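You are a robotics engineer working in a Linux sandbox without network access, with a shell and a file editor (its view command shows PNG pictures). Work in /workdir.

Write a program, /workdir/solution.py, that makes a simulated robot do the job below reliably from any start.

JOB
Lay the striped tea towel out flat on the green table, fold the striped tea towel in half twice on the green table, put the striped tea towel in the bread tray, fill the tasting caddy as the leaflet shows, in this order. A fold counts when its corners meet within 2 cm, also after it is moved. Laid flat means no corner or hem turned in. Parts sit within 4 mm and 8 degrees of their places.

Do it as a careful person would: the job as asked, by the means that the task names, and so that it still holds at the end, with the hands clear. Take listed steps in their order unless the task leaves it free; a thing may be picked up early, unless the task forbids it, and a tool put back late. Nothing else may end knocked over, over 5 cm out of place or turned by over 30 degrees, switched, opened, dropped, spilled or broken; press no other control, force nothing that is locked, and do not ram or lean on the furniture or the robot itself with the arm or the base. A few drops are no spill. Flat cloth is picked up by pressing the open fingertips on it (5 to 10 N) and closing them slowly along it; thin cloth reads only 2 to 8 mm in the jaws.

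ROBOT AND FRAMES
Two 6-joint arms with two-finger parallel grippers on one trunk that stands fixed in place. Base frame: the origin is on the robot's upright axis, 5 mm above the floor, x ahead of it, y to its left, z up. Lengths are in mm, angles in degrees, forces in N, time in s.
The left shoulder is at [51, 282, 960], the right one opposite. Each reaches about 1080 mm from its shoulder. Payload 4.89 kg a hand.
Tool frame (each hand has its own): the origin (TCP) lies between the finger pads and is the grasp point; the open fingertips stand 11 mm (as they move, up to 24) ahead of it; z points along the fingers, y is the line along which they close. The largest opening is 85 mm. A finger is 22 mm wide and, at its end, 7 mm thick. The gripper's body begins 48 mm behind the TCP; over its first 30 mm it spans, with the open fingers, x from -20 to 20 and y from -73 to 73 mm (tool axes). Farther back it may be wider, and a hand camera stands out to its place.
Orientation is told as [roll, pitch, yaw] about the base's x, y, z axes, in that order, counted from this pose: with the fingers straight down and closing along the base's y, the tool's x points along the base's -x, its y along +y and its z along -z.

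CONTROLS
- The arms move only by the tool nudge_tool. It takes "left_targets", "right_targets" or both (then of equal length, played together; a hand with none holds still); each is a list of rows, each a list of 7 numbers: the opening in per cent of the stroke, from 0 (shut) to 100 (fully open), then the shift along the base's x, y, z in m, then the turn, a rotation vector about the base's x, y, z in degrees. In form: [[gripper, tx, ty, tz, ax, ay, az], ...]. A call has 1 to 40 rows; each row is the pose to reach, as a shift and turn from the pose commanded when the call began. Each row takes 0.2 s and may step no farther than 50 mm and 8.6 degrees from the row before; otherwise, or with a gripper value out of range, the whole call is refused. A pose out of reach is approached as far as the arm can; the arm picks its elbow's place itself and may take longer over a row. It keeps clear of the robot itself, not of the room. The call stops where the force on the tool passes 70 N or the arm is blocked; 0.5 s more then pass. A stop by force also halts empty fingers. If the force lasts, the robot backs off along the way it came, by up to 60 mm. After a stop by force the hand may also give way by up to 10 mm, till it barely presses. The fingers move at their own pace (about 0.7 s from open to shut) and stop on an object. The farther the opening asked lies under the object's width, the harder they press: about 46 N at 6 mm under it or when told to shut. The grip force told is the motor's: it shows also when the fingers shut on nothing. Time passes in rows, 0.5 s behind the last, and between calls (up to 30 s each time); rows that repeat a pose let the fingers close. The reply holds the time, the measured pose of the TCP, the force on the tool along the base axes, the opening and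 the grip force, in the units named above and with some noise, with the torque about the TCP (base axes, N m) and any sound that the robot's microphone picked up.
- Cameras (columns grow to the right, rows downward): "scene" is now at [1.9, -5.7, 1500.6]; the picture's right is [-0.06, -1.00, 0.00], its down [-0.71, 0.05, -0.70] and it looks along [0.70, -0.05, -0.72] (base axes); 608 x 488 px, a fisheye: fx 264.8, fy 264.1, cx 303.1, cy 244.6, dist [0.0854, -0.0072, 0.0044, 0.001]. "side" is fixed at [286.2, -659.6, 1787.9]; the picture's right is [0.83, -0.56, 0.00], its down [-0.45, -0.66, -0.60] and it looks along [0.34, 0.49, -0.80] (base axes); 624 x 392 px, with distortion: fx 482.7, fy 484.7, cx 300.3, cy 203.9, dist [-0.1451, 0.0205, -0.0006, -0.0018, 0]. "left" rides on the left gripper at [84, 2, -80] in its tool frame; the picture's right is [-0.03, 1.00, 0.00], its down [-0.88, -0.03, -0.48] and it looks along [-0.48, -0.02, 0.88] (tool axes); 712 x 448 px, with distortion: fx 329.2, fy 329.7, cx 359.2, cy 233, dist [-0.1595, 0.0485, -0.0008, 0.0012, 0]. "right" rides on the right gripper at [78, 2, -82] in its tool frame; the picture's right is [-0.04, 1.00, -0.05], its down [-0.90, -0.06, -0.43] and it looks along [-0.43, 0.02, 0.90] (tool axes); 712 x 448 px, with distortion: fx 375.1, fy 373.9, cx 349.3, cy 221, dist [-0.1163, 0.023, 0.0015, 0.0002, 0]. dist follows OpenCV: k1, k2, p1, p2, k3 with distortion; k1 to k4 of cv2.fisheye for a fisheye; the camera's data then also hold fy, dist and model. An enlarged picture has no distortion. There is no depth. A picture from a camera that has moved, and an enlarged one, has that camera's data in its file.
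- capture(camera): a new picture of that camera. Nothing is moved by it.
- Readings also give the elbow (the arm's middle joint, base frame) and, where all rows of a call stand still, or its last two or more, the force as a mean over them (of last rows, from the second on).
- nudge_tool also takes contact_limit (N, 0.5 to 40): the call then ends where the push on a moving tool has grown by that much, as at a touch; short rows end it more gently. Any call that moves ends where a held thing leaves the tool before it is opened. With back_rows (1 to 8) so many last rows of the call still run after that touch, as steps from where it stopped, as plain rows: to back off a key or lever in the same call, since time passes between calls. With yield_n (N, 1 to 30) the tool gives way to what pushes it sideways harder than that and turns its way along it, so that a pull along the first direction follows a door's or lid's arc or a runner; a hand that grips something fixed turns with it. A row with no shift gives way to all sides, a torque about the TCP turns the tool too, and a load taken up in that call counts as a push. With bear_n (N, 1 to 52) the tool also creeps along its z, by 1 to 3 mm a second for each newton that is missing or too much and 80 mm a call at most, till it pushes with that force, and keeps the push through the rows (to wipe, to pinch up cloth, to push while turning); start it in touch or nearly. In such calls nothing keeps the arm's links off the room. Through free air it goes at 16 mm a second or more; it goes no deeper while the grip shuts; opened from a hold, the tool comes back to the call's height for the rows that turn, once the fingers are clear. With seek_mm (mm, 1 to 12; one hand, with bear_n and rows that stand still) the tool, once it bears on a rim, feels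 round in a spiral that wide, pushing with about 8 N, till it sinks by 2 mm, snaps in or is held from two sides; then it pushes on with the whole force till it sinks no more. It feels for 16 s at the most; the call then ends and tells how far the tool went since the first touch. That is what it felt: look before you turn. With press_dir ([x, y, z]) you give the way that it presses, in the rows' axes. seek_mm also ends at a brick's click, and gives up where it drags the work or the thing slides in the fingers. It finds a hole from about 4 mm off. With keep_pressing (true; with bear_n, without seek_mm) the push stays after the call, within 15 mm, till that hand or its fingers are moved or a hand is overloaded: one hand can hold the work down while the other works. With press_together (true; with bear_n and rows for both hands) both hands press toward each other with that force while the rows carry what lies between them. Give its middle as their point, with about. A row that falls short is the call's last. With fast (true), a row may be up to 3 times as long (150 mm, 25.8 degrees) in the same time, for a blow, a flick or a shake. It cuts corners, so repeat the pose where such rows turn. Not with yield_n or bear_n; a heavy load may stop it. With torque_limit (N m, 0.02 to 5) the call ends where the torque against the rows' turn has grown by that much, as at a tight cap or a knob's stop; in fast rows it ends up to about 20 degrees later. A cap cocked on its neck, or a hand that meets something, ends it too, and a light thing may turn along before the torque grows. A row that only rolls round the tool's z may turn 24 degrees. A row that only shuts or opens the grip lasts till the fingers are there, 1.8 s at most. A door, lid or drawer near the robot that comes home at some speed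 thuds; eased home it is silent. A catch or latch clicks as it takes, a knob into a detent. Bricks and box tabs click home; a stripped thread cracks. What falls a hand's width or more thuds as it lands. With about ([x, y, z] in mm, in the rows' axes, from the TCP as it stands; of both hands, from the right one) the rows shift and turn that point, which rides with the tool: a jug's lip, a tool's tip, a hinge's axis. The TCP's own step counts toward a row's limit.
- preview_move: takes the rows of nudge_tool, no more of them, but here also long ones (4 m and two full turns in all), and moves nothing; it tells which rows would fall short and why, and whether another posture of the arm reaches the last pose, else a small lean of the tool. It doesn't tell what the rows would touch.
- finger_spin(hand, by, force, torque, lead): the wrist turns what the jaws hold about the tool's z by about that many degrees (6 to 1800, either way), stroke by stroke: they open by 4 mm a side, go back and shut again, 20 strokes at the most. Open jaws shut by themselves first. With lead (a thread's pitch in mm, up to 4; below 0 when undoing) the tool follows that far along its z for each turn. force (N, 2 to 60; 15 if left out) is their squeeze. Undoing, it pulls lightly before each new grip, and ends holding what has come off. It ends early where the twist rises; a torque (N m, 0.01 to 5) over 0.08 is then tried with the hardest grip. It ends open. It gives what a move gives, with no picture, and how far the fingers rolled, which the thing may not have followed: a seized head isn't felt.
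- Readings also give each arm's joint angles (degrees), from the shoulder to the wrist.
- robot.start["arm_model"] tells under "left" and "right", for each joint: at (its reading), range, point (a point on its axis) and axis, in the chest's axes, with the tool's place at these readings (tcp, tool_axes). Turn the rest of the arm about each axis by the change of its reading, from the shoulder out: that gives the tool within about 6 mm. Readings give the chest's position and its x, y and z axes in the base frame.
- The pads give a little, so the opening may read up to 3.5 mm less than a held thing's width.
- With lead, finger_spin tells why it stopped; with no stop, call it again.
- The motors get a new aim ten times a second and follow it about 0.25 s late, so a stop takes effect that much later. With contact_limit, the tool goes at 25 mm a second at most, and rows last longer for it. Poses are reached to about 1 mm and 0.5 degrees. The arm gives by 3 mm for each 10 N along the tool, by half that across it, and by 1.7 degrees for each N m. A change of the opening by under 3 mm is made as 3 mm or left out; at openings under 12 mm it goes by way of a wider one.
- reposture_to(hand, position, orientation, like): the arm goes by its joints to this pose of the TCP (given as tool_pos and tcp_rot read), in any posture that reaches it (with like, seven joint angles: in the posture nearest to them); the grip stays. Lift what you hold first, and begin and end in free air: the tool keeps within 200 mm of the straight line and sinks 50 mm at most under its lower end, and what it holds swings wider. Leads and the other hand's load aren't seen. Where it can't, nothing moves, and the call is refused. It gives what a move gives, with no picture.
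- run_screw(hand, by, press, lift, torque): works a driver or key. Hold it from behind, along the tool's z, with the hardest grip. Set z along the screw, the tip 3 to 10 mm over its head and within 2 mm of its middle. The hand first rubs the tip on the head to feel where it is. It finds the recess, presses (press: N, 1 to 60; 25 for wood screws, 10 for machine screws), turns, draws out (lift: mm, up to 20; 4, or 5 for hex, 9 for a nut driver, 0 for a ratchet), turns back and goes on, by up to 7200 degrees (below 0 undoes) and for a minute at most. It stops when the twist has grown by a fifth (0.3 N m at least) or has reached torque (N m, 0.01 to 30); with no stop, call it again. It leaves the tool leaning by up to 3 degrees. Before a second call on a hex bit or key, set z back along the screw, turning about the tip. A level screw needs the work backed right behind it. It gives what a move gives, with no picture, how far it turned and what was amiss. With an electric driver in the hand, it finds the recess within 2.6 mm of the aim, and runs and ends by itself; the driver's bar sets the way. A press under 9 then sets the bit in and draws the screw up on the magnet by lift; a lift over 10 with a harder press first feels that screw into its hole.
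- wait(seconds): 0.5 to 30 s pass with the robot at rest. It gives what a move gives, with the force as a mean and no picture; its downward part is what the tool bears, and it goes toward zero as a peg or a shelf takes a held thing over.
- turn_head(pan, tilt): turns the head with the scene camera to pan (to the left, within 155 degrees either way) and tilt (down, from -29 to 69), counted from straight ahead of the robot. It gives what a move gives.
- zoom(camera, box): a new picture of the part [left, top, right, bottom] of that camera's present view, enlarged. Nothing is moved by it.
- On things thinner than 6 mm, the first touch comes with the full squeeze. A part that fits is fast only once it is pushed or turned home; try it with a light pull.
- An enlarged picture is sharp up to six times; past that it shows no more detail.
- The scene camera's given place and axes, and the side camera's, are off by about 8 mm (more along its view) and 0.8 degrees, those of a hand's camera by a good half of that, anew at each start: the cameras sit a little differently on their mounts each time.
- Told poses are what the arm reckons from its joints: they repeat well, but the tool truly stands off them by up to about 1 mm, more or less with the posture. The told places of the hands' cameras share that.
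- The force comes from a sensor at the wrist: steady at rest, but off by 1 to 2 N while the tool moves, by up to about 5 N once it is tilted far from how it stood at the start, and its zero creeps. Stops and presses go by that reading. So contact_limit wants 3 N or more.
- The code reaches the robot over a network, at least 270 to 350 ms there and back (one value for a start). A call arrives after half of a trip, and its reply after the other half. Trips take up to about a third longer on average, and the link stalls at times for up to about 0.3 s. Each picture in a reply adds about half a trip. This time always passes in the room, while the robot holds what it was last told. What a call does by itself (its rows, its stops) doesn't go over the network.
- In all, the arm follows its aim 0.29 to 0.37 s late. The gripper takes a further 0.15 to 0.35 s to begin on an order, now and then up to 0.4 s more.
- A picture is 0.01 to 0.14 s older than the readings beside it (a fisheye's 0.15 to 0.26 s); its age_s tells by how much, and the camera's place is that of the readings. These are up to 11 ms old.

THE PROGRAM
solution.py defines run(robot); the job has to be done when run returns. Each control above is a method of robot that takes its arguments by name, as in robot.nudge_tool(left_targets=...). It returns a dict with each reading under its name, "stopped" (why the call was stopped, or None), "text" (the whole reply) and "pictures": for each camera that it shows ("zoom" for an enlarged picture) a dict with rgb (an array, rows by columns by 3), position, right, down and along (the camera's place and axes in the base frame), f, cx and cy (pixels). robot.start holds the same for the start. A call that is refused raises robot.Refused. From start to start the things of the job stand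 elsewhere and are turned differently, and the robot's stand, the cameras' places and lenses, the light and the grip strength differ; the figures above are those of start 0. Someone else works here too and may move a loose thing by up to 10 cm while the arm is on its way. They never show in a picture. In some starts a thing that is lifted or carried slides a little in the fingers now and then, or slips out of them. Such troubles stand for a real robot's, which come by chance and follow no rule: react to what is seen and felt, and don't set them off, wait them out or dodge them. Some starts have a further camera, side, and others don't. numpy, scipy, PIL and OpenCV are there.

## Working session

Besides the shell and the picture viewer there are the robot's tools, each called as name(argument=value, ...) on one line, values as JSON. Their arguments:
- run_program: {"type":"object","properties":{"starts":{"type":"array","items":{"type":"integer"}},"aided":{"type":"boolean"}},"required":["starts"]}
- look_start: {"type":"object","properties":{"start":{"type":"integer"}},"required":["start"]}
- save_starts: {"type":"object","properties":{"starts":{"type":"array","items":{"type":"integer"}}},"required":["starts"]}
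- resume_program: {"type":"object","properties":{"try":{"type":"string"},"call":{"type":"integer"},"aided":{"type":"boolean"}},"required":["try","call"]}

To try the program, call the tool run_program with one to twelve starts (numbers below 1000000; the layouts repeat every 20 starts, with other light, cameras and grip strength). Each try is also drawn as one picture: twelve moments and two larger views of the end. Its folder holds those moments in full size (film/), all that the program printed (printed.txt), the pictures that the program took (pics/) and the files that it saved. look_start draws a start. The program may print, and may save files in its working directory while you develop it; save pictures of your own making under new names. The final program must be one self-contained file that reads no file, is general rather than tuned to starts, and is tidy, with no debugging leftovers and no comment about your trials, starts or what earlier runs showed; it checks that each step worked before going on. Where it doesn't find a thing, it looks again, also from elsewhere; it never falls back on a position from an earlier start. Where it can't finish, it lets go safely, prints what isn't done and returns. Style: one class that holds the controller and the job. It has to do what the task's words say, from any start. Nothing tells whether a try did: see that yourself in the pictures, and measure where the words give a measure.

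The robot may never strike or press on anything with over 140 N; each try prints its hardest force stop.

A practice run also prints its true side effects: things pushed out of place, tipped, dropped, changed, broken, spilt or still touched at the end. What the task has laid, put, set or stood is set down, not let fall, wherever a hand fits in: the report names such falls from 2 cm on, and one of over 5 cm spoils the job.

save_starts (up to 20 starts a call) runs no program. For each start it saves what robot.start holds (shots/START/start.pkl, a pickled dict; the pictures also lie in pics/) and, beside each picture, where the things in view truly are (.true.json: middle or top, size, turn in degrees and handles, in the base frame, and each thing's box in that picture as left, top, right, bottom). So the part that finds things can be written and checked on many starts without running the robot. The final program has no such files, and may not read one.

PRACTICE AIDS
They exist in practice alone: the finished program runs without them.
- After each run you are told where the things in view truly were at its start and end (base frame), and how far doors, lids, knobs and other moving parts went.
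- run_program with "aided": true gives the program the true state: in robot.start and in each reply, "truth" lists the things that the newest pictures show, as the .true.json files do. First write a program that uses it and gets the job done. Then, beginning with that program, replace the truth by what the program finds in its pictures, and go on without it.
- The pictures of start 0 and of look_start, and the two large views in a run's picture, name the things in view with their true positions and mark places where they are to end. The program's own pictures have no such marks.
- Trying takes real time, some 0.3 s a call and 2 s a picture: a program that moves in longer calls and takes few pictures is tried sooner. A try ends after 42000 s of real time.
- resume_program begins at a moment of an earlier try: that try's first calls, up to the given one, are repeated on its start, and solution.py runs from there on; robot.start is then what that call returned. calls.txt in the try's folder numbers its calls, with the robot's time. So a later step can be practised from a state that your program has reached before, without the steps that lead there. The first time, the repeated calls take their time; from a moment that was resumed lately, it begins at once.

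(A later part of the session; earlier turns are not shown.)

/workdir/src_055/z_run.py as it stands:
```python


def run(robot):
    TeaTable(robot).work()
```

```bash
cd /workdir && cat src/n_survey.py src/p_parts.py src/z_run.py; cat dev.py dj.py exp.py
```

```text
    # ------------------------------------------------------------ the table

    def tinted(self, view):
        """Add the table's shade, as this picture renders it, to a view."""
        image, seen = sample(view, at(self.cells[::3, ::3], self.floor))
        seen &= self.top[::3, ::3] & (image.max(axis=-1) > 45)
        return {**view, "table": table_shade(image[seen] if seen.sum() > 20 else view["rgb"])}

    def find_table(self, view):
        """The green top as a mask over the map's cells, and its near edge, from a view of all of it."""
        image, seen = sample(view, at(self.cells, self.floor))
        image = cv2.GaussianBlur(image, (0, 0), 1.5)
        shade = shades(image)
        seen = shrink(seen, 4) & (shade[..., 2] < np.median(shade[seen][:, 2]) + 0.05)
        tint = shade - table_shade(image[seen])
        pieces = blobs(shrink(seen & (np.hypot(tint[..., 1], tint[..., 2]) < 0.065) & (tint[..., 0] > -0.35), 3), 9000)
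        if not pieces:
            return False
        box = cv2.boxPoints(cv2.minAreaRect(np.vstack([outline(grow(piece, 3)) for piece in pieces])))
        self.top = cv2.fillConvexPoly(np.zeros(seen.shape, np.uint8), box.astype(np.int32), 1) > 0
        corners = self.cells[0, 0] + CELL * box
        right, left = sorted(sorted(corners, key=lambda p: p[0])[:2], key=lambda p: p[1])
        self.edge, self.ahead, self.breadth = (left + right) / 2, bearing(left - right) - 90, dist(left, right)
        return self.breadth > 500

    def spot(self, depth, left):
        """The point that lies so far behind the table's near edge and to the left of its middle."""
        return placed([depth, left], self.edge, self.ahead)

    def on_table(self, points):
        """The inverse of spot."""
        return placed(np.asarray(points)[..., :2] - self.edge, 0.0, -self.ahead)

    def cell_of(self, points):
        """Index of the map's cells at some points."""
        index = np.rint((np.asarray(points)[..., :2] - self.cells[0, 0]) / CELL).astype(int)
        index = np.clip(index, 0, np.array(self.top.shape[::-1]) - 1)
        return index[..., 1], index[..., 0]

    def vantage(self, hand, target, yaw, height, back=0.0, off=12.0):
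        """A waypoint whose camera, at a height, sees a target so many degrees off the vertical."""
        while True:
            axes = attitude(yaw, -back, yaw)
            camera = at(target - height * np.tan(np.radians(off)) * heading(yaw), self.floor + height)
            position = camera - axes @ self.arm[hand]["camera"] + 12 * UP
            if self.slack(hand, position, axes) > 8:
                return position, axes, 85.0
            if abs(wrap(yaw - self.outward(hand, target))) < 50 and back > -20:
                back, off = back - 3, off + 2
            else:
                target = target - 10 * heading(self.outward(hand, target))

    def survey(self):
        """Find the table, calibrate the hands' cameras over it and map what stands on it."""
        self.travel({hand: self.rest(hand) for hand in HANDS})
        for pan, tilt in ((0, 42), (8, 36), (-8, 48)):
            self.robot.turn_head(pan=pan, tilt=tilt)
            if self.find_table(self.look("scene", at([(520, 700), (520, -640), (1300, 0)], self.floor))):
                break
        else:
            raise Trouble("the green table was not found")
        side = self.breadth / 2
        tour = [((200, 150, 0, 400, 5), (200, 150 - side, 0, 400, 5)),
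                ((270, 60, -90, 380, 5), (270, 100 - side, 90, 360, 0)),
                ((300, 180, -45, 300, -10), (130, 160 - side, 20, 300, 0)),
                ((280, side - 190, 70, 400, 5), (280, 170 - side, -80, 360, 0)),
                ((370, 170, 0, 340, 8), (390, 160 - side, 0, 320, 8)),
                ((270, side - 180, -90, 400, 8), (270, 260 - side, 80, 360, 5))]
        shots, stances = [], []
        for stop in tour:
            self.travel({hand: self.vantage(hand, self.spot(depth, left), self.ahead + yaw, height, back)
                         for hand, (depth, left, yaw, height, back) in zip(HANDS, stop)}, settle=2)
            shots += [(hand, self.robot.capture(camera=hand)["pictures"][hand]) for hand in HANDS]
            stances += [self.stance()] * 2
        mounts, marks = calibrate(shots, self.floor)
        if len(marks) < 50:
            raise Trouble("the cameras show too little to be calibrated")
        self.mount.update(mounts)
        self.floor = np.percentile(marks[:, 2], 4) - 0.5
        self.map_table([self.tinted(self.unmasked(*shot, stance)) for shot, stance in zip(shots, stances)])

    def bare_cells(self, views, points, height=0.0):
        """Where any of the views sees the bare table, and where any of them sees at all."""
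        bare, covered = np.zeros((2, *points.shape[:2]), bool)
        for view in views:
            image, seen = sample(view, at(points, self.floor + height), cv2.GaussianBlur(view["rgb"], (0, 0), 0.7))
            bare |= seen & is_table(shades(image) - view["table"])
            covered |= seen
        return bare, covered

    def map_table(self, views):
        """Fix the table's edges, the leaflet, the tray, the caddy and the parts from calibrated views."""
        over = [view for view in views if self.on_table(view["origin"])[0] > 70]
        bare = blobs(grow(shrink(self.bare_cells(over, self.cells)[0] & grow(self.top, 25), 3), 3))[0]
        depth, left = self.on_table(self.cells[bare]).T
        strips = np.arange(left.min() + 30, left.max() - 30, 20)
        front = [self.spot(depth[abs(left - s) < 10].min(), s) for s in strips]
        dx, dy, *point = cv2.fitLine(np.float32(front), cv2.DIST_L1, 0, 0.01, 0.001)[:, 0].astype(float)
        self.edge, self.ahead = np.array(point), wrap(bearing([dx, dy]) - 90, 180)
        depth, left = self.on_table(self.cells[bare]).T
        far, (right_end, left_end) = np.percentile(depth, 99.8), np.percentile(left, [0.2, 99.8])
        self.edge, self.breadth = self.spot(0, (left_end + right_end) / 2), left_end - right_end
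        depth, left = np.moveaxis(self.on_table(self.cells), -1, 0)
        self.top = (depth > 0) & (depth < far) & (abs(left) < self.breadth / 2)
        self.map_leaflet(self.top & ~self.bare_cells(views, self.cells)[0], depth > far - 60)
        self.touch_table(bare)
        if not self.note_things(views):
            self.see_things()

    def caddies(self, views, low, high):
        """Where some views show the caddy, leaving out its pictures on the leaflet."""
        return [fit for view in views for fit in find_caddies(view, self.floor, low, high)
                if self.top[self.cell_of(fit[:2])] and not self.leaflet[self.cell_of(fit[:2])]]

    def note_things(self, views):
        """Note where the views show the caddy, the tray and the parts; tell whether all of them are known."""
        low, high = self.cells[self.top].min(axis=0) - 60, self.cells[self.top].max(axis=0) + 60
        caddies = self.caddies(views, low, high)
        trays = [t for t in (find_tray(view, self.floor, low, high) for view in views) if t is not None]
        if not caddies or not trays:
            return False
        if self.caddy is None:
            self.scale = float(np.median([caddy[3] for caddy in caddies]))
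        self.caddy = min(caddies, key=lambda c: sum(dist(c[:2], other[:2]) for other in caddies))
        self.tray = min(trays, key=lambda t: sum(dist(t[0], other[0]) for other in trays))
        self.note_parts(views, low, high)
        return len(self.parts) == len(SOCKETS)

    def see_things(self):
        """Look at both ends of the table, from as many sides as it takes to find all the things again."""
        views, side = [], self.breadth / 2
        for depth, yaw, height in ((260, 85, 400), (230, 0, 400), (370, 60, 360), (130, 30, 360), (280, -80, 360)):
            self.travel({hand: self.vantage(hand, self.spot(depth, SIDE[hand] * (side - 150)),
                                            self.ahead - SIDE[hand] * yaw, height, 8, 10) for hand in HANDS}, settle=2)
            views += [self.look(hand) for hand in HANDS]
            if len(views) > 2 and self.note_things(views):
                return
        if self.caddy is None:
            raise Trouble("the caddy or the tray was not found")

    def things_moved(self, views):
        """Whether the views show bare table where the tray, the caddy or a part is thought to stand."""
        bare = self.bare_cells(views, self.cells)[0]
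        return (any(bare[shrink(ground, 3)].mean() > 0.04 for ground in (self.covers(*self.tray), self.under_caddy()))
                or any(self.is_gone(part, views) for part in self.parts))

    def is_gone(self, part, views):
        """Whether the views show the table where a part's foot and its top should be."""
        return all(self.bare_cells(views, part["place"] + radius * self.scale * ring(24)[None], height)[0].mean() > 0.8
                   for radius, height in ((9, 0.0), (15.5, PART_HEIGHT[part["kind"]] * self.scale)))

    def map_leaflet(self, taken, rear):
        """The height of the leaflet, which leans back from its foot at the rear of the table."""
        self.leaflet = np.zeros(taken.shape)
        for piece in blobs(shrink(taken | ~self.top, 16) & self.top, 1500):
            if (piece & rear).sum() > 1000:
                depth, left = self.on_table(self.cells[grow(piece, 16) & self.top]).T
                strips = np.arange(left.min() + 40, left.max() - 40, 10)
                foot = np.float32([(s, depth[abs(left - s) < 5].min()) for s in strips])
                dx, dy, x, y = cv2.fitLine(foot, cv2.DIST_L1, 0, 0.01, 0.001)[:, 0]
                depth, left = np.moveaxis(self.on_table(self.cells), -1, 0)
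                behind = depth - y - (left - x) * dy / dx
                self.leaflet = np.clip(12 + 2.2 * behind, 0, 320) * (behind > 0) * grow(piece, 24)
                return

    def touch_table(self, bare):
        """Feel the table's height with shut fingers, at a bare place."""
        room = ndimage.distance_transform_edt(bare & self.top)
        room[np.linalg.norm(self.cells - self.arm["left"]["base"][:2], axis=-1) > 860] = 0
        place = self.cells[np.unravel_index(room.argmax(), room.shape)]
        self.travel({"left": self.fingertips(place, 12, attitude(), 0.0), "right": self.rest("right")}, settle=2)
        idle = self.force("left")[2]
        if not self.move({"left": [self.fingertips(place, -10, attitude(), 0.0)]}, speed=8, contact_limit=4):
            self.floor = self.pose("left")[0][2] - tip_reach(0) + 0.05 * (self.force("left")[2] - idle)
        self.travel({"left": self.rest("left")})

    def sightings(self, views, low, high):
        """The parts that some views show standing on the green table or in the caddy, the clearest first."""
        groups, feet = [], SOCKET_FLOOR * self.scale * self.under_caddy()
        for view in views:
            for kind, place, clarity in find_parts(view, self.floor, low, high, self.scale):
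                if self.top[self.cell_of(place)] and not self.leaflet[self.cell_of(place)]:
                    sight = view["origin"] - at(place, self.floor + PART_HEIGHT[kind] * self.scale)
                    place = place + feet[self.cell_of(place)] * sight[:2] / sight[2]
                    group = next((g for g in groups if g[0][0] == kind and dist(g[0][1], place) < 8), None)
                    if group is None:
                        groups.append([(kind, place, clarity)])
                    else:
                        group.append((kind, place, clarity))
        parts = []
        for group in sorted(groups, key=lambda g: -sum(clarity ** 6 for _, _, clarity in g)):
            place = np.median([place for _, place, _ in group], axis=0)
            if max(clarity for _, _, clarity in group) > 0.8 and all(dist(place, p["place"]) > 33 for p in parts):
                parts.append({"kind": group[0][0], "place": place, "foot": feet[self.cell_of(place)]})
        return parts

    def note_parts(self, views, low, high):
        """Bring the list of parts up to date with what the views show."""
        seen = self.sightings(views, low, high)
        for old in self.parts:
            if not self.is_gone(old, views) and all(dist(old["place"], part["place"]) > 30 for part in seen):
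                seen.append(old)
        self.parts = [part for kind in PART_HEIGHT
                      for part in [p for p in seen if p["kind"] == kind][:3 if kind == "pot" else 1]]

    def covers(self, middle, angle, length, width):
        """The map's cells under a rectangle."""
        return np.all(abs(placed(self.cells - middle, 0.0, -angle)) < [length / 2, width / 2], axis=-1)

    def relief(self, parts, tray=True):
        """Heights of what stands on the table; the neighbouring tables count as full."""
        depth, left = np.moveaxis(self.on_table(self.cells), -1, 0)
        beside = abs(left) - self.breadth / 2
        heights = np.maximum(self.leaflet, (beside > 15) * np.where(depth > 190, 170.0, 33.0 * (depth > 0)))
        if tray:
            heights[self.covers(*self.tray)] = TRAY_HEIGHT + 4
            heights[shrink(self.covers(*self.tray), 13 / CELL)] = TRAY_FLOOR
        heights[self.under_caddy()] = 25
        for part in parts:
            heights[np.linalg.norm(self.cells - part["place"], axis=-1) < 18.5 * self.scale] = 54 + part["foot"]
        return heights

    def room_map(self, heights):
        """For each of the LEVELS, the distance from each cell to anything that reaches above that level."""
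        return np.array([CELL * cv2.distanceTransform((heights <= level).astype(np.uint8), cv2.DIST_L2, 5)
                         .clip(0, 400) for level in LEVELS])

    def clearance(self, room, balls):
        """The least sideways distance from some balls to what stands around them."""
        bottom = balls[:, 2] - 0.75 * balls[:, 3] - self.floor
        level = np.clip(np.searchsorted(LEVELS, bottom) - 1, 0, len(LEVELS) - 1)
        return float((room[(level, *self.cell_of(balls))] - balls[:, 3]).min())

    def under_caddy(self):
        return self.covers(self.caddy[:2], self.caddy[2], 177 * self.scale, 130 * self.scale)

    # ------------------------------------------------------------ jars and pots

    def part_grip(self, part, foot, axes, opening, lift=0.0, place=None):
        """The waypoint at which the pads lie on the upper half of a part."""
        place = part["place"] if place is None else place
        pads = at(place, self.floor + foot + lift + PART_HEIGHT[part["kind"]] * self.scale - 10)
        return pads - 10 * axes[:, 2], axes, opening

    def plan_carry(self, part, goal, foot, extra=0.0):
        """The hand and its axes for taking a part and for setting it down upright, with room at both ends."""
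        room = self.room_map(np.maximum(self.relief([p for p in self.parts if p is not part]), extra))
        width, plans = 36 * self.scale, []
        for hand, lean in itertools.product(("right", "left"), (0, 10, -10, 18, -18, 25, -25, -32, -38)):
< truncated lines 251-423 >
...s=None):
    import core,types
    st=pickle.load(open('/workdir/shots/0/start.pkl','rb'))
    return (cls or core.TeaTable)(types.SimpleNamespace(start=st,log=lambda *a:None))
def sub(f,a,b,n=1):
    p=glob.glob(f'/workdir/src/{f}*.py')[0]; s=open(p).read(); assert s.count(a)>=1 and (n==0 or s.count(a)==n),(f,a,s.count(a)); open(p,'w').write(s.replace(a,b)); load_core()
def redef(f,code):
    """replace (or append) the functions given in code in src file f"""
    import re
    p=glob.glob(f'/workdir/src/{f}*.py')[0]; s=open(p).read()
    ind=re.search(r'^( *)def ',code,re.M).group(1)
    for part in re.split(rf'^(?={ind}def )',code,flags=re.M):
        if not part.strip(): continue
        name=re.match(r' *def (\w+)',part).group(1); part=part.rstrip('\n')+'\n'
        m=re.search(rf'^{ind}def {name}\(.*\n(?:\n*{ind}    .*\n)*',s,re.M)
        s=s[:m.start()]+part+s[m.end():] if m else s+('\n' if ind else '\n\n')+part
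    open(p,'w').write(s); load_core()
def undef(f,*names):
    import re
    p=glob.glob(f'/workdir/src/{f}*.py')[0]; s=open(p).read()
    for name in names:
        m=re.search(rf'(?<=\n)\n+^( {{0,4}})def {name}\(.*\n(?:\n*\1    .*\n)*',s,re.M); s=s[:m.start()]+s[m.end():]
    open(p,'w').write(s); load_core()

def decode(r): return {**r,'pictures':{c:{**p,'rgb':cv2.imdecode(p['rgb'],1)} for c,p in r['pictures'].items()}}
def save(j,name):
    pickle.dump({**{k:v for k,v in j.__dict__.items() if k!='robot' and not callable(v)},'ncall':j.robot.n},open(f'state_{name}.pkl','wb')); j.robot.log('STATE',name,'call',j.robot.n)
def restore(j,run,name,live=True):
    d=pickle.load(open(f'/workdir/runs/{run}/state_{name}.pkl','rb'))
    if live: j.robot.n+=d['ncall']
    j.__dict__.update(d); return j
def startno(): return int(os.getcwd().split('start')[-1].split('_')[0])
def trace(cls,*names):
    for n in names:
        def w(self,*a,_f=getattr(cls,n),_n=n,**k):
            t=time.process_time(); r=_f(self,*a,**k); self.robot.log('>>',_n,str(short(a))[:420],'=',short(r),f'cpu {time.process_time()-t:.1f}'); return r
        setattr(cls,n,w)
def short(x):
    if isinstance(x,dict): return {k:short(v) for k,v in x.items() if k not in('rgb',)} if 'rgb' not in x else 'view'
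    if isinstance(x,(list,tuple)): return [short(v) for v in x]
    if isinstance(x,np.ndarray): return np.round(x.astype(float),1).tolist() if x.size<9 else 'arr'
    if isinstance(x,(float,np.floating)): return round(float(x),2)
    if isinstance(x,(np.bool_,np.integer)): return x.item()
    return x
if __name__=='__main__': load_core()
"""dev subclass with logging"""
from core import *
from dev import *
def towel_img(j,t,C=None):
    P=grid(t['low'],t['low']+659.5); S=[sample(v,at(P,j.floor+NAP)) for v in t['views']]
    w=np.array([s[1]+1e-3 for s in S])[...,None]; im=((np.array([s[0] for s in S])*w).sum(0)/w.sum(0)).astype(np.uint8)
    im=np.ascontiguousarray(im)
    for p in (outline(t['mask']).astype(int)[::3] if t['mask'].any() else []): im[p[1],p[0]]=(255,255,0)
    for c in t['tips']:
        if c['likeness']>.25:
            q=(c['point']-t['low']).astype(int); cv2.line(im,tuple(q),tuple((q+30*heading(c['short'])).astype(int)),(255,0,255),1)
            cv2.putText(im,f"{c['likeness']*100:.0f}",tuple((q+-22*heading(c['inward'])+[-14,5]).astype(int)),0,.45,(0,0,0),1)
    if C is not None:
        for k,p in enumerate(C):
            q=(p[:2]-t['low']).astype(int); cv2.circle(im,tuple(q),3,(0,0,255),-1); cv2.putText(im,str(k),tuple(q+4),0,.45,(0,0,255),1)
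    return im[110:550,50:560]
class J(TeaTable):
    nsee=0; ndbg=0; film=('taut',)
    def C(s): return np.array(s.robot.thing('towel')[0]['own_corners']) if s.robot.truth and s.robot.thing('towel') else None
    def read_towel(s,*a,**k):
        t=super().read_towel(*a,**k); s.nsee+=1
        kind='top' if len(a[0])>1 else 'one' if a[0][0]['origin'][2]>s.floor+330 else 'close'
        cv2.imwrite(f'see{s.nsee:02d}_{kind}.png',towel_img(s,t,s.C())[...,::-1])
        pickle.dump(({'views':t['views']},s.C()),open(f'see{s.nsee:02d}.pkl','wb')); save(s,f'see{s.nsee:02d}')
        s.robot.log('TC',kind,tc(s) if s.C() is not None else None,s.C() is not None and [s.robot.thing('towel')[0][k] for k in('lies_open','top_z')])
        return t
    limit=4500
    def see_towel(s,*a):
        if time.time()-s.robot.t0>s.limit and s.done==0: raise Trouble('dev time limit')
        return super().see_towel(*a)
    def debug(s,name,*a):
        s.robot.log('DBG',name,short(a))
        if name not in s.film: return
        s.nsee+=1
        if not hasattr(s,'sv'): s.sv=make_view(s.robot.capture(camera='scene')['pictures']['scene']); s.sv['rgb']=s.sv['rgb'][:1,:1]
        m=np.mean([s.pose(h)[0] for h in s.holders() or HANDS],0)
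        p=project(s.sv,at(m,(m[2]+s.floor)/2)); b=(np.r_[p-75,p+75]).astype(int).tolist()
        cv2.imwrite(f'see{s.nsee:02d}_{name}.png',s.robot.zoom(camera='scene',box=b)['pictures']['zoom']['rgb'][...,::-1])
        if s.C() is not None: s.robot.log('TC',name,tc(s))
trace(TeaTable,'spot_part','carry_part','survey','pinch','take_tip','fetch_corner','trail','unfurl','lay_out','take_overhang','shift_tray','see_things','is_spread','put_in_tray','fill_caddy','slide','rub','sweep','square','halve')

def resume(robot,run,name,call,cls=None):
    r=Rec(robot); j=(cls or J)(r); keep={k:getattr(j,k) for k in('state','aim','opening')}
    restore(j,run,name,False); j.__dict__.update(keep); r.n+=call; j.nsee=0
    j.opening={h:0.0 if j.gap(h)<10 else j.gap(h) for h in HANDS}
    return r,j

def variant():
    for k in range(20):
        try: os.mkdir(f'/workdir/var/{k}'); print('variant',k); return k
        except FileExistsError: pass
def tc(j):
    C=j.C(); return np.c_[j.on_table(C),C[:,2]-j.floor].round().astype(int).tolist()

def whole(robot):
    r=Rec(robot); j=J(r)
    try: j.work()
    finally: r.log('END done',j.done); save(j,'end')
from dj import *
def tools(j):
    way=heading(j.ahead)
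    def H(h,d,z,span,lean=0,yaw=None): return np.array([*j.spot(d,j.bed+SIDE[h]*span/2),z,j.hold(h)[3] if yaw is None else j.ahead+yaw*SIDE[h],*lean*way])
    def go(*S,**o): return j.lead({h:[H(h,*s) for s in S] for h in HANDS},**o)
    return go
def snap(j,name,hands=HANDS):
    for h in hands:
        j.nsee+=1; cv2.imwrite(f'see{j.nsee:02d}_{name}{h[0]}.png',j.robot.capture(camera=h)['pictures'][h]['rgb'][100:,130:580,::-1])
    if j.C() is not None: j.robot.log('TC',name,tc(j))
def fold(j,starts,ends,inset=8.,side=30.,tilt=45.,beyond=0.,drop=10.,pics=True):
    ways=[unit(e-s) for s,e in zip(starts,ends)]
    holds=take(j,starts,ways,inset,side)
    tracks={}
    for (hand,hold),end,other,way in zip(holds.items(),ends,ends[::-1],ways):
        goal=np.array([*end+(beyond-inset)*way+side*unit(other-end),drop,hold[3],*-tilt*way])
        narrow=np.r_[10*unit(other-end),0,0,0,0]
        rise=dist(goal[:2],hold[:2])*np.eye(6)[2]
        tracks[hand]=[hold+share*(goal-hold)+height*rise+narrow*(share<1) for share,height in ((0.06,0.08),(0.5,0.47),(0.92,0.08),(1,0))]
    j.lead({h:tracks[h][:2] for h in HANDS},speed=90); j.debug('up')
    j.lead({h:tracks[h][2:] for h in HANDS},speed=90,settle=1); j.debug('down')
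    if pics: snap(j,'down',['left'])
    j.let_go(HANDS)
    return True

def take(j,starts,ways,inset,side,turnby=0):
    spots=[(s+inset*w+side*unit(o-s),bearing(w)+turnby) for s,o,w in zip(starts,starts[::-1],ways)]
    holds=j.plan_pinch(spots,strict=3); j.robot.log('HOLDS',short(holds))
    j.hover(holds); j.pinch(holds); j.robot.log('NOTE gaps',[j.gap(h) for h in holds])
    for h,w in zip(holds,ways):
        if not j.has_cloth(h):
            holds[h][:2]+=6*w; j.pinch({h:holds[h]}); j.robot.log('NOTE again',h,j.gap(h))
    assert len(j.holders())==2
    return holds
def jaws(j,name,h):
    p,R=j.pose(h); j.nsee+=1
    if not hasattr(j,'jawpx'): j.jawpx={}
    if h not in j.jawpx: j.jawpx[h]=project(j.look(h),p+20*R[:,2])
    c=j.jawpx[h]; b=np.r_[c-[130,120],c+[130,100]].astype(int).tolist()
    cv2.imwrite(f'see{j.nsee:02d}_{name}{h[0]}.png',j.robot.zoom(camera=h,box=b)['pictures']['zoom']['rgb'][::-1,::-1,::-1])
    j.robot.log('TC',name,h,j.gap(h),j.state[h+'_gripper_force'],tc(j) if j.C() is not None else None)
def call_of(run,name): return pickle.load(open(f'/workdir/runs/{run}/state_{name}.pkl','rb'))['ncall']
def scoop(j,tips,d=28.,op=40.,strict=3,hands=HANDS):
    """tips: [(point, inward bearing)]"""
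    spots=[(p+(d-op/2)*heading(b),b+90) for p,b in tips]
    if len(tips)==2: spots=[(s,y if heading(y)@(o[0]-s)>0 else y+180) for (s,y),o in zip(spots,spots[::-1])]
    holds=j.plan_pinch(spots,hands,strict=strict); j.robot.log('HOLDS',short(holds))
    j.hover(holds)
    j.move({h:[j.waypoint(holds[h]+[0,0,z,0,0,0],op) for z in (50,14)] for h in holds},speed=120)
    rows={h:[(*j.aim[h],op)]*6+[(j.aim[h][0]+at(heading(b),0)*op/2*s,j.aim[h][1],op*(1-o)) for s,o in ((0,.2),(.2,.4),(.4,.6),(.6,1),(.85,1),(1,1),(1,1))] for h,(p,b) in zip(holds,tips)}
    j.play(rows,bear_n=7,press_dir=[0,0,-1]); j.robot.log('NOTE gaps',[j.gap(h) for h in holds],[short(j.hold(h)) for h in holds])
    return {h:j.hold(h) for h in holds}
def release(j,outs,op=22.,sweep=38.):
    j.move({h:[(None,None,op)] for h in outs},settle=1)
    j.lead({h:[j.hold(h)+[*sweep*o,6,0,0,0],j.hold(h)+[*(sweep+5)*o,80,0,0,0]] for h,o in outs.items()},speed=70)
def fold2(j,starts,ends,alpha=45.,d=28.,tilt=20.,drop=8.,beyond=0.,side=18.):
    ways=[unit(e-s) for s,e in zip(starts,ends)]; hems=[unit(o-s) for s,o in zip(starts,starts[::-1])]
    c,s_=heading(alpha); off=side*(1-alpha/45)
    holds=scoop(j,[(s+off*u,bearing(c*w+s_*u)) for s,w,u in zip(starts,ways,hems)],d)
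    j.robot.capture(camera='left'); j.robot.log('TC scooped',tc(j))
    assert len(j.holders())==2
    tracks={}; outs={}
    for (hand,hold),end,other,w,u in zip(holds.items(),ends,ends[::-1],ways,hems):
        u2=unit(other-end); outs[hand]=c*w-s_*u2
        yaw=hold[3]+wrap(bearing(outs[hand])-bearing(c*w+s_*u))
        goal=np.array([*end+beyond*w+off*u2-(d-4)*outs[hand],drop,yaw,*-tilt*w])
        narrow=np.r_[4*u2,0,0,0,0]; rise=dist(goal[:2],hold[:2])*np.eye(6)[2]
        tracks[hand]=[hold+share*(goal-hold)+height*rise+narrow*(share<1) for share,height in ((0.06,0.08),(0.5,0.48),(0.92,0.08),(1,0))]
    j.lead({h:tracks[h][:2] for h in HANDS},speed=90); j.debug('up')
    j.lead({h:tracks[h][2:] for h in HANDS},speed=90,settle=1)
    for h in HANDS: jaws(j,'down',h)
    release(j,outs)
def shift_tray(j,v):
    mid,ang,l,w=j.tray; u=unit(v); q=placed(u,0.,-ang); t=1/np.max(abs(q)/(np.array([l,w])/2))
    R=attitude(j.ahead)
    j.swing('left',j.fingertips(mid+(t-55)*u,16,R,0.0))
    j.move({'left':[j.fingertips(mid+(t-24)*u+v,16,R,0.0)]},speed=50,settle=2); j.robot.log('NOTE tray',j.force('left'))
    j.move({'left':[j.fingertips(mid+(t-34)*u+v,130,R,0.0)]})
    j.tray=(mid+v,ang,l,w)
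def halve(j,a,b,hang,depth,inset=22.):
    u=unit(b-a); spots=[(a+inset*u,bearing(u)),(b-inset*u,bearing(-u))]; span=dist(a,b)-2*inset
    holds=j.plan_pinch(spots,strict=3); j.robot.log('HOLDS',short(holds))
    j.hover(holds); j.pinch(holds); j.robot.log('NOTE gaps',[j.gap(h) for h in holds])
    for k in range(2):
      for h,w in zip(holds,(u,-u)):
        if not j.has_cloth(h):
            jaws(j,'miss',h); holds[h][:2]+=4*w; j.pinch({h:holds[h]}); j.robot.log('NOTE again',h,j.gap(h))
    assert len(j.holders())==2
    for h in HANDS: jaws(j,'pinch',h)
    span=dist(*(holds[h][:2] for h in HANDS))
    mid=(a+b)/2; line=bearing(holds['left'][:2]-holds['right'][:2]); spin=wrap(j.ahead+90-line)
    def H(h,m,z,s): return np.array([*m+SIDE[h]*span/2*heading(line+s*spin),z,holds[h][3]+s*spin,0,0])
    def go(*S,**o): j.lead({h:[H(h,*s) for s in S] for h in HANDS},**o)
    go((mid,hang+50,0),speed=80,settle=1); j.debug('up')
    out=j.spot(-45,j.bed)
    go(*[(mid+s*(out-mid),hang+50,s) for s in (.25,.5,.75,1)],(out,70,1),speed=110,settle=2)
    go((j.spot(40,j.bed),45,1),(j.spot(depth-30,j.bed),25,1),(j.spot(depth,j.bed),6,1),speed=90,settle=1); j.debug('laid')
    j.let_go(HANDS,26.)
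def poise(j,places,z=12):
    """shut fingers over places"""
    j.move({h:[(None,None,0.0)] for h in places})
    H={h:np.array([*p,z,j.hold(h)[3],0,0]) for h,p in places.items()}
    j.lead({h:[raised(j.hold(h),max(0,60-j.hold(h)[2])),raised(H[h],50),H[h]] for h in H},speed=180)
def rub(j,shifts,N=5,n=4,**o):
    j.play({h:[(j.aim[h][0]+at(v,0)*s,j.aim[h][1],0.0) for s in [0]*6+list(np.linspace(0,1,n+1))+[1]] for h,v in shifts.items()},bear_n=N,press_dir=[0,0,-1],**o)
def lift(j,hands=HANDS): j.move({h:[(j.aim[h][0]+50*UP,None,None)] for h in hands},speed=120)
def measure(j,depth=210):
    t=j.see_towel(depth); Q=j.corners_of(t); cr=Q[0]+Q[3]-Q[1]-Q[2]; w=Q[2]+Q[3]-Q[0]-Q[1]
    j.robot.log('NOTE quad',j.on_table(Q).round().tolist(),'L,W',round(np.hypot(*w)/2),round(np.hypot(*cr)/2),'shear',round(wrap(bearing(w)+90-bearing(cr),180),1))
    return t,Q
def closeup(j,h,p,yaw,name,height=170,back=15,off=45,size=55):
    j.swing(h,j.vantage(h,p,yaw,height,back,off),settle=1)
    v=j.look(h,at(p+size*ring(8),j.floor+5)); j.nsee+=1
    cv2.imwrite(f'see{j.nsee:02d}_{name}.png',v['rgb'][::-1,::-1,::-1]); j.robot.log('TC',name,tc(j)); return v
def scoop2(j,tips,d=30.,op=46.,hands=HANDS,N=8):
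    spots=[(p+(d-op/2)*heading(b),b+90) for p,b in tips]
    if len(tips)==2: spots=[(s,y if heading(y)@(o[0]-s)>0 else y+180) for (s,y),o in zip(spots,spots[::-1])]
    holds=j.plan_pinch(spots,hands,strict=3); j.robot.log('HOLDS',short(holds))
    j.hover(holds)
    j.move({h:[j.waypoint(holds[h]+[0,0,z,0,0,0],op) for z in (50,18)] for h in holds},speed=120)
    rows={h:[(*j.aim[h],op)]*7+[(j.aim[h][0]+at(heading(b),0)*(op-6)/2*s,j.aim[h][1],op*(1-o)) for s,o in ((.17,.15),(.35,.3),(.52,.45),(.7,.6),(1,1),(1,1),(1,1))] for h,(p,b) in zip(holds,tips)}
    j.play(rows,bear_n=N,press_dir=[0,0,-1]); j.debug('scooped')
    return {h:j.hold(h) for h in holds}
def sweep(j,Q,k,lift=7.0,far=82,hold=0):
    c=Q[k]; hand='left' if k in(0,3) else 'right'; hem=unit(Q[k^1]-c); side=unit(Q[3-k]-c); way=-unit(hem+side)
    places={hand:c-70*way,OTHER[hand]:c+190*hem+70*side}
    j.move({hand:[(None,None,0.0)],OTHER[hand]:[(None,None,24.0)]})
    H={h:np.array([*p,13,j.hold(h)[3],0,0]) for h,p in places.items()}
    j.lead({h:[raised(H[h],50),H[h]] for h in H},speed=180)
    j.move({h:[(None,None,None)] for h in HANDS},settle=7,bear_n=9,press_dir=[0,0,-1])
    H={h:j.hold(h) for h in HANDS}; j.robot.log('NOTE',short(H))
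    j.lead({hand:[raised(H[hand],lift),H[hand]+[*far*way,lift,0,0,0]],OTHER[hand]:[raised(H[OTHER[hand]],-2.5)]*2},speed=40,settle=1)
    if hold:
        j.move({hand:[(None,None,None)]},settle=6,bear_n=15,press_dir=[0,0,-1],keep_pressing=True); j.robot.wait(seconds=hold); j.robot.capture(camera=hand); j.robot.log('TC pressed',tc(j))
    j.move({h:[(j.aim[h][0]+40*UP,None,None),(j.aim[h][0]+60*UP,None,14.)] for h in HANDS},speed=120)
```

```bash
cd /workdir && cat src/p_parts.py src/z_run.py; sed -n 1,60p dev.py | cut -c1-260
```

```text
    # ------------------------------------------------------------ jars and pots

    def part_grip(self, part, foot, axes, opening, lift=0.0, place=None):
        """The waypoint at which the pads lie on the upper half of a part."""
        place = part["place"] if place is None else place
        pads = at(place, self.floor + foot + lift + PART_HEIGHT[part["kind"]] * self.scale - 10)
        return pads - 10 * axes[:, 2], axes, opening

    def plan_carry(self, part, goal, foot, extra=0.0):
        """The hand and its axes for taking a part and for setting it down upright, with room at both ends."""
        room = self.room_map(np.maximum(self.relief([p for p in self.parts if p is not part]), extra))
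        width, plans = 36 * self.scale, []
        for hand, lean in itertools.product(("right", "left"), (0, 10, -10, 18, -18, 25, -25, -32, -38)):
            ends = []
            for place, level, opening, wish in ((part["place"], part["foot"], width + 14, 12),
                                                (goal, foot, width + 8, 7)):
                choices = [(-1e3, None)]
                for spin in range(-150, 151, 10) if lean >= 0 else (*range(110, 171, 10), *range(-170, -109, 10)):
                    yaw = self.outward(hand, place) + SIDE[hand] * 9 + spin
                    grip = self.part_grip(part, level, attitude(yaw, lean, yaw), opening, place=place)
                    if min(self.slack(hand, grip[0] + lift * UP, grip[1]) for lift in (0, 90)) > 6:
                        free = self.clearance(room, self.balls(hand, *grip))
                        choices.append((min(free - wish, 0) - 0.02 * abs(spin), grip[1]))
                ends.append(max(choices, key=lambda choice: choice[0]))
            plans.append((ends[0][0] + ends[1][0] - 0.15 * abs(lean), hand, ends[0][1], ends[1][1]))
            if plans[-1][0] > -3:
                break
        merit, *plan = max(plans, key=lambda p: p[0])
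        if merit < -100:
            raise Trouble(f"the {part['kind']} part is out of reach")
        return plan

    def spot_part(self, hand, part):
        """Look for a part around its place and note where it stands; tell whether it was found."""
        view = self.look(hand)
        others = [p["place"] for p in self.parts if p is not part]
        found = [p for p in self.sightings([view], part["place"] - 175, part["place"] + 175)
                 if p["kind"] == part["kind"] and all(dist(p["place"], other) > 25 for other in others)]
        if found:
            part.update(found[0])
            self.centre(part, view)
        return bool(found)

    def centre(self, part, view):
        """Note a part's exact place; tell whether the view shows it there."""
        place = centre_part(view, part, self.floor, self.scale)
        if place is not None:
            part["place"] = place
        return place is not None

    def swing(self, hand, goal, height=130.0, **options):
        """Travel with one hand while the other one rests."""
        self.retire(OTHER[hand])
        return self.travel({hand: goal}, height, **options)

    def take_part(self, part, goal, foot, extra):
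        """Find a part anew, grip it and lift it; tell the hand and its axes for setting it down, or None."""
        for yaw, height in ((0, 270), (50, 340), (-50, 380)):
            hand = "right" if self.on_table(part["place"])[1] < 100 else "left"
            self.swing(hand, self.vantage(hand, part["place"], self.outward(hand, part["place"]) + yaw, height, 5),
                       settle=1)
            if self.spot_part(hand, part):
                break
        else:
            return None
        width = 36 * self.scale
        hand, axes, end_axes = self.plan_carry(part, goal, foot, extra)
        level = part["foot"]
        if not self.swing(hand, self.part_grip(part, level, axes, width + 14, 42), settle=1):
            return None
        if not self.centre(part, self.look(hand)):
            return None
        grip = self.part_grip(part, level, axes, width + 14)
        if self.move({hand: [self.part_grip(part, level, axes, width + 14, 30), grip]}, speed=50, contact_limit=6):
            self.move({hand: [(None, None, width - 7)]}, settle=2)
            if abs(self.gap(hand) - width) < 4.5 and self.state[hand + "_gripper_force"] > 5:
                return hand, end_axes
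            self.move({hand: [(None, None, width + 14)]})
        self.move({hand: [(grip[0] + 70 * UP, None, None)]})
        return None

    def holds_part(self, hand):
        return self.gap(hand) > 36 * self.scale - 5 > self.opening[hand]

    def release_part(self, hand):
        self.move({hand: [(None, None, 36 * self.scale + 8)]}, settle=1)
        self.move({hand: [(self.aim[hand][0] + 60 * UP, None, None)]}, speed=120)

    def set_down(self, hand, part, place, foot, axes, heights):
        """Carry a held part to a place, over what stands on the way, and lower it; tell whether it stands there."""
        way = np.linspace(self.aim[hand][0][:2], place, 40)
        lift = np.clip(heights[self.cell_of(way)].max() + 14, 42, 85) - foot
        over, near, seat, deep = (self.part_grip(part, foot, axes, None, up, place) for up in (lift, foot + 8, 0, -14))
        if not self.swing(hand, over, over[0][2] - self.floor, speed=140, settle=1) or not self.holds_part(hand):
            return False
        if foot and self.bare_cells([self.look(hand)], self.cells)[0][shrink(self.under_caddy(), 3)].mean() > 0.06:
            return False
        self.move({hand: [near]}, speed=60)
        for limit in (5, 7):
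            if self.pose(hand)[0][2] > seat[0][2] + 2.5:
                self.move({hand: [deep]}, speed=15, contact_limit=limit)
                self.debug("touch", self.pose(hand)[0][2] - seat[0][2])
        if foot and self.pose(hand)[0][2] > seat[0][2] + 6:
            self.move({hand: [(None, None, None)]}, settle=2, bear_n=8, seek_mm=5, press_dir=[0, 0, -1])
        return self.holds_part(hand) and abs(self.pose(hand)[0][2] - seat[0][2]) < (6 if foot else 12)

    def carry_part(self, part, goal, foot=0.0, extra=0.0):
        """Move a part to a place on the table, or into a socket whose floor is at foot; tell whether it got there."""
        taken = self.take_part(part, goal, foot, extra)
        if taken is None:
            return False
        hand, axes = taken
        home = part["place"], part["foot"], self.aim[hand][1]
        heights = cv2.dilate(np.maximum(self.relief([p for p in self.parts if p is not part]), extra), disc(48 / CELL))
        there = self.set_down(hand, part, goal, foot, axes, heights)
        if there:
            part.update(place=np.array(goal), foot=foot)
        elif self.holds_part(hand) and not self.set_down(hand, part, *home, heights):
            self.move({hand: [(self.aim[hand][0] - 90 * UP, None, None)]}, speed=20, contact_limit=5)
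        self.release_part(hand)
        return there


def run(robot):
    TeaTable(robot).work()
"""development helpers: recorder, loader"""
import pickle,glob,json,time,os,sys,cv2,numpy as np
def load_core():
    ns={}
    for f in sorted(glob.glob('/workdir/src/*.py')): pass
    src=''.join(open(f).read() for f in sorted(glob.glob('/workdir/src/*.py')))
    open('/workdir/core.py','w').write(src)
class Rec:
    def __init__(s,robot):
        s._r=robot; s.start=dict(robot.start); s.Refused=robot.Refused; s.n=0; s.t0=time.time()
        if 'arm_model' not in s.start: s.start['arm_model']=pickle.load(open('/workdir/shots/0/start.pkl','rb'))['arm_model']
        s.truth=s.start.get('truth'); s.f=open('log.txt','a'); s.npic=0
        if 'left_tool_pos' not in s.start: s.start.update(robot.wait(seconds=0.5)); s.n+=1
        if not all(h in s.start.get('pictures',{}) for h in ('left','right')):
            s.start['pictures']={h:robot.capture(camera=h)['pictures'][h] for h in ('left','right')}; s.n+=2
    def log(s,*a):
        with np.printoptions(precision=1,suppress=True,linewidth=200): print(*a,file=s.f,flush=True)
    def thing(s,name): return [t for t in s.truth if name in t['name']]
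    def __getattr__(s,name):
        def call(**kw):
            t=time.time(); r=getattr(s._r,name)(**kw); s.n+=1
            if r.get('truth'): s.truth=r['truth']
            m=f"#{s.n} {name} t={r.get('clock')} real={time.time()-s.t0:.0f}"
            if name=='nudge_tool':
                for h in ('left','right'):
                    if h+'_targets' in kw: m+=f" {h[0].upper()}[{len(kw[h+'_targets'])}] {r[h+'_tool_pos']} {[round(x) for x in r[h+'_tcp_rot']]} F{r[h+'_wrist_force']} g{r[h+'_finger_gap']}"
                m+=' '+str({k:v for k,v in kw.items() if 'targets' not in k} or '')
                if r['stopped']: m+=' STOP '+r['stopped'][:90]
                extra=[l for l in r['text'].split('\n') if not l.startswith(('left_','right_','clock','chest','head','left joints','right joints')) and l.strip() and l not in (r['stopped'] or '')]
                if extra and not r['stopped']: m+=' TXT '+' | '.join(extra)[:200]
            elif name in('capture','zoom'):
                m+=f" {kw['camera']} pic{s.npic}"; s.npic+=1
                if r.get('truth') and s.thing('towel'): T=s.thing('towel')[0]; m+=f" TRUE {np.array(T['own_corners']).astype(int).tolist()} open {T['lies_open']} top {T['top_z']}"
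            s.log(m)
            with open('replies.pkl','ab') as f: pickle.dump((name,kw,{**r,'pictures':{c:{**p,'rgb':cv2.imencode('.png',p['rgb'],[cv2.IMWRITE_PNG_COMPRESSION,1])[1]} for c,p in r.get('pictures',{}).items()}}),f)
            return r
        return call
def pics(run):
    out=[]
    for f in sorted(glob.glob(run+'/pics/*.png'),key=lambda f:int(os.path.basename(f).split('_')[0])):
        if os.path.basename(f).startswith('000'): continue
        out.append(f)
    return out
def pic(f):
    p=json.load(open(f[:-4]+'.json')); p['rgb']=cv2.imread(f)[...,::-1].copy(); return p
def replies(run):
    out=[]
    with open(run+'/replies.pkl','rb') as f:
        while True:
            try: out.append(pickle.load(f))
            except EOFError: return out
def sheet(name,ims,cols,rgb=True):
    H=max(i.shape[0] for i in ims); W=max(i.shape[1] for i in ims)
    ims=[np.dstack([i]*3) if i.ndim==2 else i for i in ims]
    ims=[np.pad(i,((0,H-i.shape[0]+2),(0,W-i.shape[1]+2),(0,0))) for i in ims]
    ims+=[ims[0]*0]*(-len(ims)%cols)
    im=np.vstack([np.hstack(ims[i:i+cols]) for i in range(0,len(ims),cols)]).astype(np.uint8)
    cv2.imwrite(name,im[...,::-1] if rgb else im)
def label(im,t,p=(4,16)):
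    im=np.ascontiguousarray(im); cv2.putText(im,str(t),p,0,.55,(255,0,255),2); return im
```

```bash
cd /workdir && ls runs | tail -12; for d in runs/056*; do echo $d; grep "^TC\|^DBG" $d/log.txt | cut -c1-220; done; nproc
```

```text
051_start53
051_start54
052_start53
053_start53
054_start53
055_start55
055_start56
055_start57
055_start58
055_start59
055_start60
056_start53
runs/056_start53
TC top [[46, 108, 3], [47, -186, 5], [45, -184, 1], [46, 109, 1]] [0.5, 756.0]
TC top [[303, 68, 3], [10, 57, 4], [12, 58, 1], [305, 68, 2]] [0.5, 757.0]
DBG ends [[7.5, 61.2, 17.5, -144.4], [308.2, 68.7, 317.3, -134.9]]
TC top [[270, 63, 3], [-21, 61, 3], [-19, 63, -2], [272, 63, 2]] [0.5, 755.0]
DBG ends [[-28.4, 68.3, -22.3, -142.0], [272.5, 65.2, 277.5, -138.4]]
DBG pinched [[2.3, 2.3]]
DBG down [[2.3, 2.3]]
TC top [[271, 63, 3], [264, 66, 4], [260, 66, 8], [272, 63, 1]] [0.26, 765.0]
DBG folded [[3.9, 3.1], 146.08, 207.87]
TC top [[64, 38, 3], [60, 31, 4], [59, 26, 7], [64, 39, 1]] [0.26, 765.0]
DBG ends [[56.9, 40.4, 53.0, -107.8], [269.9, 33.2, 260.3, -112.8]]
TC top [[-14, 35, 1], [-18, 28, 1], [-18, 25, 5], [-14, 37, -1]] [0.25, 763.0]
DBG ends [[-23.2, 37.8, -24.2, -111.8], [189.9, 37.7, 183.2, -110.5]]
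DBG pinched [[3.6]]
DBG taken []
DBG rim [2543.0, 0, [-5.5, -12.8]]
DBG rim [2481.0, 0, [0.0, -2.5]]
DBG rim [2179.0, 0, [0.0, -2.5]]
DBG rim [3571.0, 0, [7.5, 12.5]]
DBG tray [0.61, 0.01]
2
```

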